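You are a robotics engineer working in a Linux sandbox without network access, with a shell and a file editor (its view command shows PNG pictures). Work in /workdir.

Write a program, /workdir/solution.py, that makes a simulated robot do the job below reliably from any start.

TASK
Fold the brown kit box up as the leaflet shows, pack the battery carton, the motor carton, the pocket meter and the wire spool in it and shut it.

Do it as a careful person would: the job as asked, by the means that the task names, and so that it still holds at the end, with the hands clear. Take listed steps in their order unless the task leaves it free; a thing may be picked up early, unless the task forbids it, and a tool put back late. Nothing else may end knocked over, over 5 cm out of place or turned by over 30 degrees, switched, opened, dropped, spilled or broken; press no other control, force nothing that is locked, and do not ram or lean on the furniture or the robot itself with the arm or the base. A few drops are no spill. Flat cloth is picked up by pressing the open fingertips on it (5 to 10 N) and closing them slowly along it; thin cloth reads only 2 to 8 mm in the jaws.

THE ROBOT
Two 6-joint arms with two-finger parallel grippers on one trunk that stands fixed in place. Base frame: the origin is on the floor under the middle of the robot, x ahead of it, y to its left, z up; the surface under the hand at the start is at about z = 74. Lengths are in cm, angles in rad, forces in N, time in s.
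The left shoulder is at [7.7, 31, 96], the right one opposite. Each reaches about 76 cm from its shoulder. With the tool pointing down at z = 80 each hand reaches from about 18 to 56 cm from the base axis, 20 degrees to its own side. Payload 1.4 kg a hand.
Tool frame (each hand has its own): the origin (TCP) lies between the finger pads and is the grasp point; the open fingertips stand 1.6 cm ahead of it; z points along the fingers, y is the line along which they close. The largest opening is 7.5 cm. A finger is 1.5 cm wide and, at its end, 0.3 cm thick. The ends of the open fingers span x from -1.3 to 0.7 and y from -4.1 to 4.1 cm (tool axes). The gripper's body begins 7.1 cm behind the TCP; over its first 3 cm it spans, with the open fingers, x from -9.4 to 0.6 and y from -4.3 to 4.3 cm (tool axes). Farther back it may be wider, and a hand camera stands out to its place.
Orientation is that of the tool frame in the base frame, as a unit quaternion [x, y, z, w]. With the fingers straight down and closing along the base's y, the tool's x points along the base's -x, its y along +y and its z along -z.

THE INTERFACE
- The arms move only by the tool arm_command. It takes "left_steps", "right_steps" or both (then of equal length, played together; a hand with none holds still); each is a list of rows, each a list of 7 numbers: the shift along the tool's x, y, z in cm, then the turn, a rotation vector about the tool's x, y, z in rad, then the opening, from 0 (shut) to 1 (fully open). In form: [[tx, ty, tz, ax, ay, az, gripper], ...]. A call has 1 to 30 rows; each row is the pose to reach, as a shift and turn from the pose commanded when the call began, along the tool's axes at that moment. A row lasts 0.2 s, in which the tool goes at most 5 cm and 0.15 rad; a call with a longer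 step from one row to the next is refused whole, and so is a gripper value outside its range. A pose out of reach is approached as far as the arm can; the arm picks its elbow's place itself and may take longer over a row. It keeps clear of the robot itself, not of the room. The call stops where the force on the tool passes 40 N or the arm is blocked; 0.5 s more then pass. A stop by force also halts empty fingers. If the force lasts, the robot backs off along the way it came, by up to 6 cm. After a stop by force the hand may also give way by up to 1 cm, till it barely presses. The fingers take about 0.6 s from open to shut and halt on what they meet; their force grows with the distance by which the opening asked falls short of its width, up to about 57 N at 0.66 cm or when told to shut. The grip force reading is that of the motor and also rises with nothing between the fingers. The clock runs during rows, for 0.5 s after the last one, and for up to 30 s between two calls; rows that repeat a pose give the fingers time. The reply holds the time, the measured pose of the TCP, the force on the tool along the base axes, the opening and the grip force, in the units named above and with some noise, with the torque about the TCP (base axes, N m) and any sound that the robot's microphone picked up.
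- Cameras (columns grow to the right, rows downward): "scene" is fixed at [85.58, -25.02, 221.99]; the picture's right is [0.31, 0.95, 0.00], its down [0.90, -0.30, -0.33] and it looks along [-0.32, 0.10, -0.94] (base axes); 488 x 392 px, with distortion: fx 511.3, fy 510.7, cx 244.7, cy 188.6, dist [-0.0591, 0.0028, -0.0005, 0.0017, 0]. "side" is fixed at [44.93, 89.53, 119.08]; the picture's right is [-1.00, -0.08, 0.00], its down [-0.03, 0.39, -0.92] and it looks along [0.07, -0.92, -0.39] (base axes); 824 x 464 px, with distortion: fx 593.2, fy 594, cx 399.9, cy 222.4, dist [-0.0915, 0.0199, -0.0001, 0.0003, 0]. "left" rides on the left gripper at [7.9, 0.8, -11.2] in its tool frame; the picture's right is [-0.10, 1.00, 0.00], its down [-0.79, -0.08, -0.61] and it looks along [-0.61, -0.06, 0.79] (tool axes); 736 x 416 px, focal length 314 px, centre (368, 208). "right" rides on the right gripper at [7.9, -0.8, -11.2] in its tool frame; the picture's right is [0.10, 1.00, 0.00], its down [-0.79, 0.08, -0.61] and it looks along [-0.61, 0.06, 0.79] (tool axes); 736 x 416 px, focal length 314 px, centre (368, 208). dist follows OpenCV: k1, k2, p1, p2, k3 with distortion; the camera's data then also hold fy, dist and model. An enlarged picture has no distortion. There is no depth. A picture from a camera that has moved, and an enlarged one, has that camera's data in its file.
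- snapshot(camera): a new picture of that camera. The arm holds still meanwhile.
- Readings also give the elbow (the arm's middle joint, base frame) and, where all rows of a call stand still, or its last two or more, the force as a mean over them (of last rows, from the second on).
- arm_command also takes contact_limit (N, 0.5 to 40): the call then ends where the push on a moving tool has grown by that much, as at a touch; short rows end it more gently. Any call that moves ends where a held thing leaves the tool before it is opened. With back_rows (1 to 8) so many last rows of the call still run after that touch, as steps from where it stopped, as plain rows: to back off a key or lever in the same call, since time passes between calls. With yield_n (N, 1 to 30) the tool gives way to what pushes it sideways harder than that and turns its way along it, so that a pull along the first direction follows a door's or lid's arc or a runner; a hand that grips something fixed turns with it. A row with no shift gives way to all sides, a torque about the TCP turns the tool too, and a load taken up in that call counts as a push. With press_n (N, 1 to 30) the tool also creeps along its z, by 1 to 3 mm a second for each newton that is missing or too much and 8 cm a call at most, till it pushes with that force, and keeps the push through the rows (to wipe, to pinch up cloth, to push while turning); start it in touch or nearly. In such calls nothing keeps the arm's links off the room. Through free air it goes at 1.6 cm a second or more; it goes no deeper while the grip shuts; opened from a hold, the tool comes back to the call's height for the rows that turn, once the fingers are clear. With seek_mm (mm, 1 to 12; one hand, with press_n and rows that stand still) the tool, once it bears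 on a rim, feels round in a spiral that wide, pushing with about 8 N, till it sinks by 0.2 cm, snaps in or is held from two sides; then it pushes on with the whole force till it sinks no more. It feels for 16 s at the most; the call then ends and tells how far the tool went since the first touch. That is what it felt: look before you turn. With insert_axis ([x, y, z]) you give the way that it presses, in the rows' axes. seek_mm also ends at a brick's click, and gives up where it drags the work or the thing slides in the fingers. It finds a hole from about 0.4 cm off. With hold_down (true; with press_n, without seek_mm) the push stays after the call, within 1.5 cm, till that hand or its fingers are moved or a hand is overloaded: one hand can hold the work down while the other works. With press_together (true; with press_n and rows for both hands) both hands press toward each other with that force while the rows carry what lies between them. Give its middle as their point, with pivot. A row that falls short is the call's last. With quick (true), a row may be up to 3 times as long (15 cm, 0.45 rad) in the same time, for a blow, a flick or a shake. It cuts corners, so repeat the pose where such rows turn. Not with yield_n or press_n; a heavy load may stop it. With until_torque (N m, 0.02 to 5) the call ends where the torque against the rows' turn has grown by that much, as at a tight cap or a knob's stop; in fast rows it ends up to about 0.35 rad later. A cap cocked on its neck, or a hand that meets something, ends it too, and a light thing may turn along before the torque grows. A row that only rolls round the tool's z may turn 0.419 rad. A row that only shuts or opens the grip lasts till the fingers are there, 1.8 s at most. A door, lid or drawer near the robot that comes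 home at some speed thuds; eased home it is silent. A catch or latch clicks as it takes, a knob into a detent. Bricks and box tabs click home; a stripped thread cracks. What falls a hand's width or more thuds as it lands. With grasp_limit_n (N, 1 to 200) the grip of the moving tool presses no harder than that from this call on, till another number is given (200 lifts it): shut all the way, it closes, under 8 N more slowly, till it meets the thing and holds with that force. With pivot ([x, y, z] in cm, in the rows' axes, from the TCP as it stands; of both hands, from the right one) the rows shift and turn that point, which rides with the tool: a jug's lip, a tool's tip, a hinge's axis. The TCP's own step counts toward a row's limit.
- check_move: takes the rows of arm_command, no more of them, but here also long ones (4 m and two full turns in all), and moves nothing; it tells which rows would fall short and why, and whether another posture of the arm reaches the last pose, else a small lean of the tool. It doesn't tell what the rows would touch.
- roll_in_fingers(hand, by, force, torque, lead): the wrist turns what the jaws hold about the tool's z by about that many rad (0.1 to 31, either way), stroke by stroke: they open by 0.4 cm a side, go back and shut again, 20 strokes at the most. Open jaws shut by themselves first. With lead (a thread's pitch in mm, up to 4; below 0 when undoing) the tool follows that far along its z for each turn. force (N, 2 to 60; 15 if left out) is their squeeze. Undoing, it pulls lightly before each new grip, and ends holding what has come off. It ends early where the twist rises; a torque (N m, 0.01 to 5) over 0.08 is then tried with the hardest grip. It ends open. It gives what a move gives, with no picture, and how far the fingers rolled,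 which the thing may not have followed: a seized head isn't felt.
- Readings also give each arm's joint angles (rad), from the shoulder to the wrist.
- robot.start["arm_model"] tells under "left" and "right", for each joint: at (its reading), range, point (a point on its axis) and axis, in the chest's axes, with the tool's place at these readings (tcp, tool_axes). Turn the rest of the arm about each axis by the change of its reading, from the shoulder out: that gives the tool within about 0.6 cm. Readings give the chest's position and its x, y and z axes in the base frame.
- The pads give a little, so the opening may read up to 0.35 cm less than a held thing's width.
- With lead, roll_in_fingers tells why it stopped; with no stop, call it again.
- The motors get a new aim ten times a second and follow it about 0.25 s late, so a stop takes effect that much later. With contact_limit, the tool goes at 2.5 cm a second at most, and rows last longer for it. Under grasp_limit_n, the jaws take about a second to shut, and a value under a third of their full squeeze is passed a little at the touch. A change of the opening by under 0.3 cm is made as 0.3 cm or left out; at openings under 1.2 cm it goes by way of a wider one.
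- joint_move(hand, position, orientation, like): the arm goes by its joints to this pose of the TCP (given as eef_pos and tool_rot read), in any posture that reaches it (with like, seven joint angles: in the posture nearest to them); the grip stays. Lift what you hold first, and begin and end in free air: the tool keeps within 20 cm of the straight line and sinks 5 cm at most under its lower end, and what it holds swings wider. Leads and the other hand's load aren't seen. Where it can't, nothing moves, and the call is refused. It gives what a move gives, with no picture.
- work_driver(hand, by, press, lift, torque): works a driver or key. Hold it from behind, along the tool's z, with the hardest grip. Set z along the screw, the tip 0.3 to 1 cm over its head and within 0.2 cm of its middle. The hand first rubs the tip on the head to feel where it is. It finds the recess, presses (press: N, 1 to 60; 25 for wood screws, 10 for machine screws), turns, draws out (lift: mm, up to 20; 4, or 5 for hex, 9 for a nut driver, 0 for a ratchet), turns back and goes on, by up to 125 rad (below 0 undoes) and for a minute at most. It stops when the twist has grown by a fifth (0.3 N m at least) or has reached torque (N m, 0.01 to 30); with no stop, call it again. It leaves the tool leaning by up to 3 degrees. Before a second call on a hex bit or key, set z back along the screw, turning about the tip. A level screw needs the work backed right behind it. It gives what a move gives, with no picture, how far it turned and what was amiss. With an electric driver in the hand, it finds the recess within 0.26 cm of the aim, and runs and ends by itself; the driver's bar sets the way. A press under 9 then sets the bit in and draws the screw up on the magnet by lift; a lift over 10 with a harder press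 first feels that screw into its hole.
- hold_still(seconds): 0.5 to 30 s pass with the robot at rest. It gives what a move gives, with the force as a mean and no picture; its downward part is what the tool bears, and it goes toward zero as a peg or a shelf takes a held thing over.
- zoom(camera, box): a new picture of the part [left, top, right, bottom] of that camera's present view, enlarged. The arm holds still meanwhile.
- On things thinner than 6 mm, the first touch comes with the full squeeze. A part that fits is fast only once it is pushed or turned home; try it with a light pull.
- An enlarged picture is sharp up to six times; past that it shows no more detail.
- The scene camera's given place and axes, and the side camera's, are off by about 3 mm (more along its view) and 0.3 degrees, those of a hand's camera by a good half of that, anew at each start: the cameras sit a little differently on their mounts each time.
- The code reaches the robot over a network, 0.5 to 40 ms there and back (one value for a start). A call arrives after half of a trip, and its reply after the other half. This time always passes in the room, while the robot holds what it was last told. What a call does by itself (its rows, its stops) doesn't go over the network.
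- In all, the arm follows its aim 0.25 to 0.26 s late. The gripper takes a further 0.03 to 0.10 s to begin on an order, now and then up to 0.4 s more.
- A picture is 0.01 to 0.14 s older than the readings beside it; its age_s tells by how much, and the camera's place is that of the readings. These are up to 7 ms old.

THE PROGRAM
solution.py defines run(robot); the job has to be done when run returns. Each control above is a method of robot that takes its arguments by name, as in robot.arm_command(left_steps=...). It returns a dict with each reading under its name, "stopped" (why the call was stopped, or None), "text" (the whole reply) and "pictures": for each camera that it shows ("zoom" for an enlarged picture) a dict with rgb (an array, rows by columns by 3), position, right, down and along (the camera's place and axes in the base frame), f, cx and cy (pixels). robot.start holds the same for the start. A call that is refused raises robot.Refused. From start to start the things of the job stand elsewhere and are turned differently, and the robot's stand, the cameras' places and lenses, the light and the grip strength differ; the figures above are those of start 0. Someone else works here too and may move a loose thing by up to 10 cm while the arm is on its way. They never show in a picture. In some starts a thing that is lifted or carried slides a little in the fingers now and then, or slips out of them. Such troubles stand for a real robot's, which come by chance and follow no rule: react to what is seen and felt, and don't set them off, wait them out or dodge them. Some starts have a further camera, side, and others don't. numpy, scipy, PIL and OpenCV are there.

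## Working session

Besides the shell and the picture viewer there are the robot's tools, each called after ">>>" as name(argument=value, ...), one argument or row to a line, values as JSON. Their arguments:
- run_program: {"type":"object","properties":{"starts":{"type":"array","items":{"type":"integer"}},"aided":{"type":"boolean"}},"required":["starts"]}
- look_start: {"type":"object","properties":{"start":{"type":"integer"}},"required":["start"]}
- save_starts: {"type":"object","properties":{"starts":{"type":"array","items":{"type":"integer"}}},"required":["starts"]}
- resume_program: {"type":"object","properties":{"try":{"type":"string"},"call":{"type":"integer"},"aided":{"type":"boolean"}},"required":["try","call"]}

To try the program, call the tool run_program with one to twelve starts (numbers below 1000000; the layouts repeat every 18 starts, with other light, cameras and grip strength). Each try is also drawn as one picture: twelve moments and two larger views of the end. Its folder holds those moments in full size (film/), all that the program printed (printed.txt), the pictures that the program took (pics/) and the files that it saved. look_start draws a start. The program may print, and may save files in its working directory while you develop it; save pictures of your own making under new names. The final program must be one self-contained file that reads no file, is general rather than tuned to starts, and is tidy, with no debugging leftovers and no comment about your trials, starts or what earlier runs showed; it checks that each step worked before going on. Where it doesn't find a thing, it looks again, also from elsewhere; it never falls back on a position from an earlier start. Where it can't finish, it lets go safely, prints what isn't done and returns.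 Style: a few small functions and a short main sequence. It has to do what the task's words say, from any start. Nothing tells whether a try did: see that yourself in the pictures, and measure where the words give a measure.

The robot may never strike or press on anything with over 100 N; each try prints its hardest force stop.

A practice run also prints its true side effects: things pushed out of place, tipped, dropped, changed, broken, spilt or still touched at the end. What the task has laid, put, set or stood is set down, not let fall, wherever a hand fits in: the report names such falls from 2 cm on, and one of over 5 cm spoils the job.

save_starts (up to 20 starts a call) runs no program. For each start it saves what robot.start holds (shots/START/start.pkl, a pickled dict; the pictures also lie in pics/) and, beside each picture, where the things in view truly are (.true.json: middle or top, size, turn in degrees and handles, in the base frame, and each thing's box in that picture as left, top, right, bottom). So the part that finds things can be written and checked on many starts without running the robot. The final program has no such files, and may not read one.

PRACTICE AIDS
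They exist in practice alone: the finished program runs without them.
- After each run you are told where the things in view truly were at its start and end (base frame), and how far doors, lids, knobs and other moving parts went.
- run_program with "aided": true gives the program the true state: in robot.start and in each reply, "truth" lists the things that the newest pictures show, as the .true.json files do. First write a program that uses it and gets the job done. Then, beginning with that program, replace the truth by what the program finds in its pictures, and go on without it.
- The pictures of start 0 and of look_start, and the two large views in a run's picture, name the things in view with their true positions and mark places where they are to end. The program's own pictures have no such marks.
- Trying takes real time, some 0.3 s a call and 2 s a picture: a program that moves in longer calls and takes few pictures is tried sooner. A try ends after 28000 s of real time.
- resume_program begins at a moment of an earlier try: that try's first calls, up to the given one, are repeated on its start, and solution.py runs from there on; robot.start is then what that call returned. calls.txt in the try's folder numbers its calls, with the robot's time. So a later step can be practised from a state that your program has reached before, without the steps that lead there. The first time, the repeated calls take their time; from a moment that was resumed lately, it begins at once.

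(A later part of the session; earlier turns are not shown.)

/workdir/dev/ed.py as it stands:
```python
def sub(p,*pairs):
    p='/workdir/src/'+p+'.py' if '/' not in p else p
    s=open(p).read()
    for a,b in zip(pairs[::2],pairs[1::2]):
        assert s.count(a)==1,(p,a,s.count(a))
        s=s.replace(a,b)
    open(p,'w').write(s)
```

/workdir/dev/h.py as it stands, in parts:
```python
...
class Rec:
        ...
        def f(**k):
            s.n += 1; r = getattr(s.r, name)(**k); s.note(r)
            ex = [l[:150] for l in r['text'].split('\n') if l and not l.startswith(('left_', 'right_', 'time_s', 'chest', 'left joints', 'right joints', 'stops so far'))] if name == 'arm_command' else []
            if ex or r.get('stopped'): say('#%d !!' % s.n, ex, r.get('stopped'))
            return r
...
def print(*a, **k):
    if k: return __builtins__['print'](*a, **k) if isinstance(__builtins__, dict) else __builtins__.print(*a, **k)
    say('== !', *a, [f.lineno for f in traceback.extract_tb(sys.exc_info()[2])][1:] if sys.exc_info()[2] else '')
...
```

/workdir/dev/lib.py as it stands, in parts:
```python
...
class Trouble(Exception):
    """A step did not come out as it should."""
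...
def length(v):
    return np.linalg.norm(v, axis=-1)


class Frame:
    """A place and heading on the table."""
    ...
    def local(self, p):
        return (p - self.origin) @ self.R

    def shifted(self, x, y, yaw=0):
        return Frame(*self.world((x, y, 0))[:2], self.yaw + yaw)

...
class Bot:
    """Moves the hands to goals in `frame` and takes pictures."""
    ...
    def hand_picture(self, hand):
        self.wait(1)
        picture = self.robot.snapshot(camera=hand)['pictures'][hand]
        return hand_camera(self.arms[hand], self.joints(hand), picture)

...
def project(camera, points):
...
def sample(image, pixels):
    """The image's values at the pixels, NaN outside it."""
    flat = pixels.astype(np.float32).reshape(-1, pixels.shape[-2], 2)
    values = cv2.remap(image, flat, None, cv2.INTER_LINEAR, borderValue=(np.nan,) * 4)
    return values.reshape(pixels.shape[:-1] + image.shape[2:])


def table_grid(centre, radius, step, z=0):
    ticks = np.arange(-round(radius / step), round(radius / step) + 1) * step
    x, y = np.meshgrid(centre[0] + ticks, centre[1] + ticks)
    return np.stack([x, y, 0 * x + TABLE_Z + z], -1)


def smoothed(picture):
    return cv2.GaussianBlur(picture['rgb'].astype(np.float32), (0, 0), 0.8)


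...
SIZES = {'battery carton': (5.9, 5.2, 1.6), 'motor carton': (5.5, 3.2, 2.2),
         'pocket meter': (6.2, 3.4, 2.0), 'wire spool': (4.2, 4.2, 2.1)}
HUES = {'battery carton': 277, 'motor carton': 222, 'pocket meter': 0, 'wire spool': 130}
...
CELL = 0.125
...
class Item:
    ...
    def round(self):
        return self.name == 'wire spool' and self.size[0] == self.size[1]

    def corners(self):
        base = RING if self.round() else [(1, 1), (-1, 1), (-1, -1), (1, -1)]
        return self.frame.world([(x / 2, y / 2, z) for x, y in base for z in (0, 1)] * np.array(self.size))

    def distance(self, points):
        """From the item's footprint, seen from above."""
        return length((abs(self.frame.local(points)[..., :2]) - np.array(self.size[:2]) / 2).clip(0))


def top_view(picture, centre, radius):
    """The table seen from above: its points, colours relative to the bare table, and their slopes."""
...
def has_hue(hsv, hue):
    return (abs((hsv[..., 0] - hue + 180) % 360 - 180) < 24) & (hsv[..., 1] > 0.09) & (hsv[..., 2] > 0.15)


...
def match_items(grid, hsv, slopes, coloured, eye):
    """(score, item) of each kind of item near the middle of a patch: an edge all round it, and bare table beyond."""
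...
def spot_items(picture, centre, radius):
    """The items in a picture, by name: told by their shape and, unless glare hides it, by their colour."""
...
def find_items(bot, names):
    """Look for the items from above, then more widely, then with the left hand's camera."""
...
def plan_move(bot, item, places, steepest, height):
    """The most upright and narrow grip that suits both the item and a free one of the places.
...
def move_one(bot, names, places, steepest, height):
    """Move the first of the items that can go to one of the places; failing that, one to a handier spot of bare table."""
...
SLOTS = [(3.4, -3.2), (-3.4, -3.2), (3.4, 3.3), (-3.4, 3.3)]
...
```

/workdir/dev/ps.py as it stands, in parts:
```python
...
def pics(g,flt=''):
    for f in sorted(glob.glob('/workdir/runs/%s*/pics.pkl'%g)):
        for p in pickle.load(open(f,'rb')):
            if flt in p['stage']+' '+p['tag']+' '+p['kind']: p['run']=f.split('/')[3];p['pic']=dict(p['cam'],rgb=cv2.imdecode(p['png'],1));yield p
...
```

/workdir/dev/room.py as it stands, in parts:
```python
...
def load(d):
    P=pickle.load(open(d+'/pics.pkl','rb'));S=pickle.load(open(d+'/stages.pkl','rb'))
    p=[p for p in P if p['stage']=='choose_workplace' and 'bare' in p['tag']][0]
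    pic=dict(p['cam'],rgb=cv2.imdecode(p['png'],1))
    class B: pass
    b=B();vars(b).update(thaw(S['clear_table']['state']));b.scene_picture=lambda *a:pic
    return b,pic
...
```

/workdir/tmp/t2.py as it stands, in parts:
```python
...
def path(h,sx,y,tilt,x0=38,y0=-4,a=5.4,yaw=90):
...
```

View /workdir/runs/122_start176/pics/520_left.png

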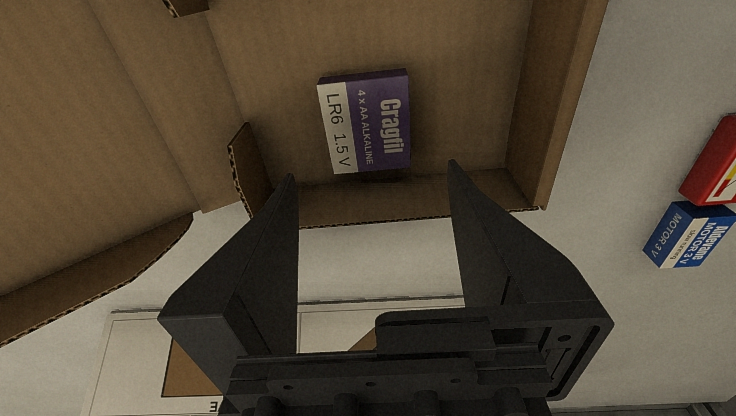

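```bash
cd /workdir && cat > tmp/t1.py <<'EOF'
import sys,pickle; sys.path.insert(0,'dev')
from lib import *
import lib
P=pickle.load(open('runs/122_start176/pics.pkl','rb'))
p=[q for q in P if q['kind']=='left'][0]
pic=dict(p['cam'],rgb=cv2.imdecode(p['png'],1))
c=np.array(p['truth']['battery carton']['centre']); c[2]=74
print(c)
grid,hsv,slopes=top_view(pic,c,8)
masks=np.array([has_hue(hsv,h) for h in HUES.values()],np.float32)
print([(round(float(s),2),i.name,i.size,round(i.frame.x,1),round(i.frame.y,1),i.frame.yaw) for s,i in match_items(grid,hsv,slopes,masks.max(0),pic['position'])])
print(masks.mean((1,2)))
cv2.imwrite('tmp/a.png',cv2.resize(np.clip(cv2.cvtColor(hsv,cv2.COLOR_HSV2BGR)*150,0,255).astype(np.uint8),None,fx=3,fy=3))
EOF
python3 tmp/t1.py
```

```text
[43.02680576  4.97397851 74.        ]
[(0.26, 'battery carton', (5.9, 5.2, 1.6), np.float64(43.2), np.float64(5.1), 0), (0.47, 'motor carton', (5.5, 3.2, 2.2), np.float64(42.8), np.float64(6.0), 0), (0.01, 'pocket meter', (6.2, 3.4, 2.0), np.float64(42.9), np.float64(6.1), 0), (-0.26, 'wire spool', (4.2, 4.2, 2.1), np.float64(41.9), np.float64(6.5), 0)]
[0.00168259 0.17817439 0.00048074 0.        ]
```

```bash
cd /workdir && cp dev/lib.py dev/lib_old.py && cat > tmp/e2.py <<'EOF'
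import sys; sys.path.insert(0,'dev')
from ed import sub
sub('d_items', '''    grid = table_grid(centre, radius, CELL, 1)
    view = sample(smoothed(picture), project(picture, grid)) + 15
    seen = ~np.isnan(view[..., 0])
    if seen.mean() < 0.05:
        raise Trouble('the place is out of the picture')
    light = view[seen & (view.sum(-1) >= np.median(view[seen].sum(-1)))]
''', '''    rgb, grid = smoothed(picture) + 15, table_grid(centre, radius, CELL, 1)
    view, around = (sample(rgb, project(picture, g)) for g in (grid, table_grid(centre, max(radius, 28), 0.5, 1)))
    if np.isnan(view).mean() > 0.95:
        raise Trouble('the place is out of the picture')
    light = around[around.sum(-1) >= np.nanmedian(around.sum(-1))]
''')
sub('f_lid', '''        todo = sorted((name for name in SIZES if out[name] >= 7.9), key=lambda name: out[name] > 9)
        for name, item in bot.items.items():
            astray = name == fallen or todo and min(length(place.origin - item.frame.origin) for place in places) > 1.5
            if astray and name not in todo and plan_move(bot, item, places, 20, 6.3):
                todo.insert(0, name)
        if not todo:
            return
        move_one(bot, todo, places, 20, 6.3)
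''', '''        todo = sorted((name for name in SIZES if out[name] >= 7.9), key=lambda name: out[name] > 9)
        if fallen and fallen not in todo and plan_move(bot, bot.items[fallen], places, 20, 6.3):
            todo.insert(0, fallen)
        if not todo:
            return
        astray = [name for name in SIZES if all(length(p.origin - bot.items[name].frame.origin) > 1.5 for p in places)]
        move_one(bot, todo + [name for name in astray if name not in todo], places, 20, 6.3)
''')
EOF
python3 tmp/e2.py && X=x176 ./B none 921 pack && cat > tmp/t2.py <<'EOF'
import sys,pickle,glob; sys.path.insert(0,'dev')
import lib, lib_old, numpy as np, cv2
from multiprocessing import Pool
def job(f):
    out=[]
    for p in pickle.load(open(f,'rb')):
        if p['kind']!='left' or 'move_item' not in p['tag']: continue
        pic=dict(p['cam'],rgb=cv2.imdecode(p['png'],1))
        # the item nearest to the optical axis' foot
        cam=p['cam']; best=None
        for n in lib.SIZES:
            if n in p['fresh']:
                c=np.array(p['truth'][n]['centre']); px=lib.project(cam,c); d=np.hypot(px[0]-368,px[1]-130)
                if best is None or d<best[0]: best=(d,n,c)
        if best is None: continue
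        _,n,c=best; c0=c.copy(); c0[2]=74; c0[:2]+=(0.3,-0.3); r=[]
        for L in (lib_old,lib):
            s=L.spot_items(pic,c0,0).get(n)
            r.append(np.nan if s is None else np.hypot(s.frame.x-c[0],s.frame.y-c[1]))
        out.append((f.split('/')[1],p['n'],n,*r))
    return out
fs=sorted(sum((glob.glob('runs/%s_*/pics.pkl'%t) for t in sys.argv[1:]),[]))
R=sum(Pool(4).map(job,fs),[])
A=np.array([r[3:] for r in R]); print(len(R),'missed',np.isnan(A).sum(0),'mean',np.nanmean(A,0),'max',np.nanmax(A,0))
for r in R:
    if np.isnan(r[3:]).any() and not r[0].startswith('122') or abs(r[3]-r[4])>0.2: print(r)
print([round(r[4],2) for r in R if r[0].startswith('122')])
EOF
nproc; timeout 550 python3 tmp/t2.py 117 121 122 111 110
```

```text
921_start176 458
2
247 missed [24  1] mean [0.2028002  0.20132181] max [1.21269328 1.21269328]
('110_start133', 508, 'motor carton', np.float64(0.09013878188660249), nan)
[np.float64(0.21), np.float64(0.21), np.float64(0.11), np.float64(0.11), np.float64(0.11), np.float64(0.21), np.float64(0.11), np.float64(0.21), np.float64(0.21), np.float64(0.09), np.float64(0.21), np.float64(0.21), np.float64(0.21), np.float64(0.21), np.float64(0.21), np.float64(0.21), np.float64(0.21), np.float64(0.09), np.float64(0.21), np.float64(0.21), np.float64(0.11), np.float64(0.09), np.float64(0.21), np.float64(0.21)]
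```

```bash
cd /workdir && cat > tmp/t1.py <<'EOF'
import sys,pickle; sys.path.insert(0,'dev')
import lib, lib_old, numpy as np, cv2
P=pickle.load(open('runs/110_start133/pics.pkl','rb'))
p=[q for q in P if q['kind']=='left' and q['n']==508][0]
pic=dict(p['cam'],rgb=cv2.imdecode(p['png'],1))
c=np.array(p['truth']['motor carton']['centre']); c[2]=74
ims=[]
for L in lib_old,lib:
    grid,hsv,slopes=L.top_view(pic,c,8)
    masks=np.array([L.has_hue(hsv,h) for h in L.HUES.values()],np.float32)
    print([(round(float(s),2),i.name,i.size) for s,i in L.match_items(grid,hsv,slopes,masks.max(0),pic['position'])])
    print(masks.mean((1,2)), np.median(hsv.reshape(-1,3),0))
    ims.append(cv2.resize(np.clip(cv2.cvtColor(hsv,cv2.COLOR_HSV2BGR)*150,0,255).astype(np.uint8),(416,416)))
cv2.imwrite('tmp/a.png',np.hstack([pic['rgb'][...,::-1],*ims]))
EOF
python3 tmp/t1.py
```

```text
[(-0.07, 'battery carton', (5.9, 5.2, 1.6)), (0.54, 'motor carton', (5.5, 3.2, 2.2)), (-0.0, 'pocket meter', (6.2, 3.4, 2.0)), (-0.21, 'wire spool', (4.2, 4.2, 2.1))]
[0.         0.02439757 0.00246379 0.        ] [32.05861     0.03449557  0.8894222 ]
[(-0.06, 'battery carton', (5.9, 5.2, 1.6)), (0.54, 'motor carton', (5.5, 3.2, 2.2)), (0.01, 'pocket meter', (6.2, 3.4, 2.0)), (-0.19, 'wire spool', (4.2, 4.2, 2.1))]
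[6.0092541e-05 2.3195721e-02 6.0092541e-03 0.0000000e+00] [28.86094     0.06748122  0.6938972 ]
```

View /workdir/tmp/a.png

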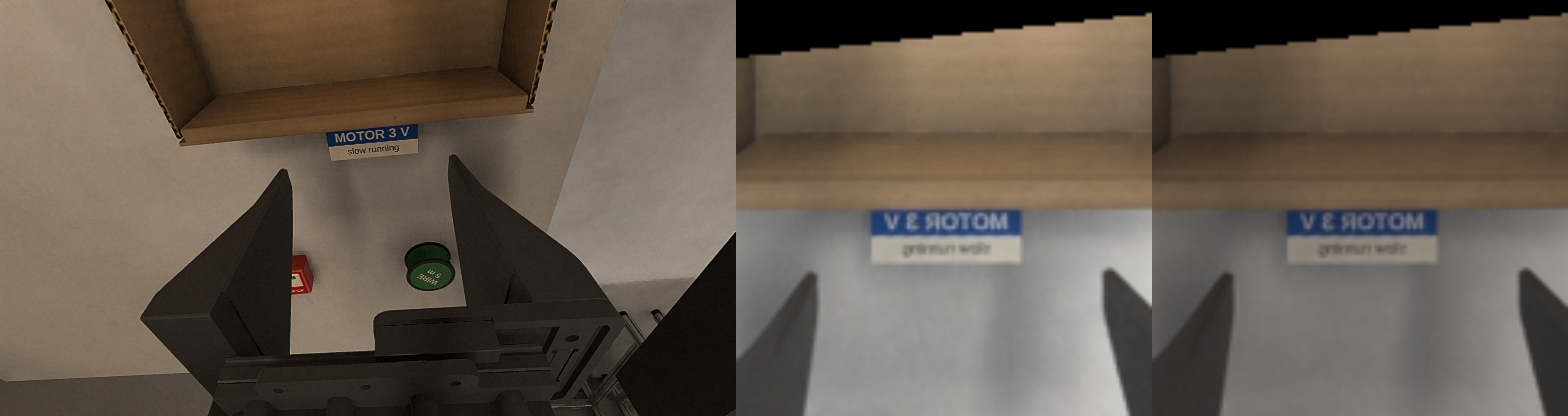

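```bash
cd /workdir && cat > tmp/e3.py <<'EOF'
import sys; sys.path.insert(0,'dev')
from ed import sub
sub('d_items', '''    for _ in range(4):
        item = bot.items[name]
''', '''    unmoved = None      # stands in for the close look where only the view from above makes the item out
    for _ in range(4):
        item = bot.items[name]
''', '''        seen = spot_items(bot.hand_picture('left'), item.frame.origin, 0).get(name)
        if seen is None:
            find_items(bot, [name])
            continue
''', '''        seen = spot_items(bot.hand_picture('left'), item.frame.origin, 0).get(name, unmoved)
        if seen is None:
            find_items(bot, [name])
            unmoved = bot.items[name] if length(bot.items[name].frame.origin - item.frame.origin) < 1 else None
            continue
''')
EOF
python3 tmp/e3.py && X=x176 ./B none 921 pack
```

```text
921_start176 458
```

>>> resume_program(
  try="120_start176",
  call=460,
  aided=true,
)

```text
start 176: the program ran to its end; ended at 1123 s after 118 calls; force stops 0; side effects: none; picture: runs/123_start176/film.png
truly, at the start (base frame, cm): brown kit box middle [38.2, -7.8, 74.1], turned -159.0 degrees; battery carton middle [39.6, 31.0, 74.8], turned -26.0 degrees; brown kit box inside top [38.2, -8.0, 74.3], turned -159.0 degrees; motor carton middle [60.0, 31.2, 75.1], turned -1.0 degrees; pocket meter middle [28.5, 21.5, 75.0], turned -148.0 degrees; wire spool middle [45.6, 14.9, 75.0], turned 102.0 degrees; brown kit box right side middle [27.9, -11.9, 74.1], turned to 0.0 degrees (shut 90.0, open 0.0); brown kit box right front ear middle [23.6, -0.9, 74.1], turned to -0.0 degrees (shut 90.0, open 0.0); brown kit box inner wall middle [32.0, 8.0, 74.1], turned to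 0.0 degrees (shut 90.0, open 0.0); brown kit box left front ear middle [44.2, 7.1, 74.1], turned to -0.0 degrees (shut 90.0, open 0.0); brown kit box front wall middle [34.0, 3.0, 74.1], turned to -0.0 degrees (shut 90.0, open 0.0); brown kit box wall top middle [33.0, 5.5, 74.1], turned to -0.0 degrees (shut 90.0, open 0.0); brown kit box right back ear middle [32.1, -22.6, 74.1], turned to 0.0 degrees (shut 90.0, open 0.0); brown kit box back wall middle [42.4, -18.6, 74.1], turned to -0.0 degrees (shut 90.0, open 0.0); brown kit box left side middle [48.5, -3.8, 74.1], turned to 0.0 degrees (shut 90.0, open 0.0); brown kit box left back ear middle [52.6, -14.6, 74.1], turned to 0.0 degrees (shut 90.0, open 0.0)
truly, at the end (base frame, cm): brown kit box middle [41.5, 1.1, 74.1], turned 168.0 degrees; battery carton middle [44.1, -2.9, 75.1], turned -12.0 degrees; brown kit box inside top [41.5, 1.0, 74.3], turned 168.0 degrees; motor carton middle [37.5, -1.2, 75.4], turned -12.0 degrees; pocket meter middle [45.9, 3.8, 75.3], turned 168.0 degrees; wire spool middle [39.0, 5.2, 75.3], turned 126.0 degrees
truly, parts that move: brown kit box right side turns from 90 (shut) to 0 (open) degrees: 0 at the start, 0 to 89.5 on the way, 89.5 at the end; brown kit box right front ear turns from 90 (shut) to 0 (open) degrees: -0 at the start, -0 to 90 on the way, 89.6 at the end; brown kit box inner wall turns from 90 (shut) to 0 (open) degrees: 0 at the start, 0 to 92.7 on the way, 92.6 at the end; brown kit box left front ear turns from 90 (shut) to 0 (open) degrees: -0 at the start, -0 to -0 on the way, -0 at the end; brown kit box front wall turns from 90 (shut) to 0 (open) degrees: -0 at the start, -0 to 90.5 on the way, 89.4 at the end; brown kit box wall top turns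 from 90 (shut) to 0 (open) degrees: -0 at the start, -0 to 89.4 on the way, 86.5 at the end; brown kit box right back ear turns from 90 (shut) to 0 (open) degrees: 0 at the start, 0 to 91.2 on the way, 90.8 at the end; brown kit box back wall turns from 90 (shut) to 0 (open) degrees: -0 at the start, -0 to 90.5 on the way, 89 at the end
```

```bash
cd /workdir && grep "== " runs/123_start176/log.txt | cut -c1-150; cat > dev/dropcov.py <<'EOF'
import sys,pickle; sys.path.insert(0,'dev')
from lib import *
class R: pass
r=R(); r.start=pickle.load(open('runs/121_start176/stages.pkl','rb'))['start']
bot=Bot(r); bot.walls_up=True; bot.box=Frame(39.5,6,0)
rng=np.random.default_rng(0)
places=[bot.box.shifted(x*out,y*out,yaw) for out in (1,1.2) for yaw in (0,-90,90) for x,y in SLOTS]
names=list(SIZES)
def inside(it): return abs(bot.box.local(it.corners())[:,:2]).max()<8.4
for k,name in enumerate(names):
    for mode in ('slot','path'):
        ok=n=0; bad=[]
        while n<int(sys.argv[1]):
            sl=list(SLOTS)
            if rng.random()<.4: sl[0],sl[1]=sl[1],sl[0]
            if rng.random()<.4: sl[2],sl[3]=sl[3],sl[2]
            bot.items={m:Item(m,SIZES[m],bot.box.shifted(*(sl[j]+rng.normal(0,.3,2)),rng.normal(0,2))) for j,m in enumerate(names[:k])}
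            p=np.array(sl[k]); src=np.array([rng.uniform(-5,16),24])
            if mode=='path': p=p+(src-p)*rng.uniform(0,(6-p[1])/(24-p[1]))
            it=Item(name,SIZES[name],bot.box.shifted(*(p+rng.normal(0,.5,2)),rng.normal(0,8)))
            if not inside(it) or any(o.distance(it.corners()).min()==0 for o in bot.items.values()): continue
            bot.items[name]=it; n+=1
            if plan_move(bot,it,places,20,6.3): ok+=1
            else: bad.append((*bot.box.local(it.frame.origin)[:2].round(1).tolist(),round(it.frame.yaw)))
        print(name,mode,ok,'/',n,bad[:6],flush=True)
EOF
timeout 500 python3 dev/dropcov.py 30
```

```text
== pack call 458 t=926
== ! pack: the wire spool is not in the jaws [1675, 1454, 892, 925, 944, 942, 287]
== shut call 546 t=0
== DONE call 576 t=0
== END BW=89 FW=89 IW=93 LBE=92 LFE=90 LLWg=88 LS=90 L=93 LF=87 RBE=91 RFE=90 RLWg=88 RS=90 WT=86
battery carton slot 27 / 30 [(4.1, -3.8, 12), (-3.7, -3.9, -11), (3.6, -3.4, -15)]
battery carton path 29 / 30 [(3.4, 5.4, 3)]
motor carton slot 30 / 30 []
motor carton path 29 / 30 [(4.7, 5.2, 2)]
pocket meter slot 27 / 30 [(3.6, 2.4, 5), (-3.6, 2.5, -6), (-3.6, 3.3, -3)]
pocket meter path 13 / 30 [(4.2, 4.8, 3), (-2.1, 6.1, -2), (3.5, 4.4, 12), (2.3, 6.0, -1), (3.6, 5.0, -11), (-3.1, 5.4, 1)]
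wire spool slot 30 / 30 []
wire spool path 28 / 30 [(5.3, 6.2, -4), (5.1, 5.9, -5)]
```

```bash
cd /workdir && ./B && rm -rf runs/921_start176 && cp -r src dev/src_124
```

```text
(no output)
```

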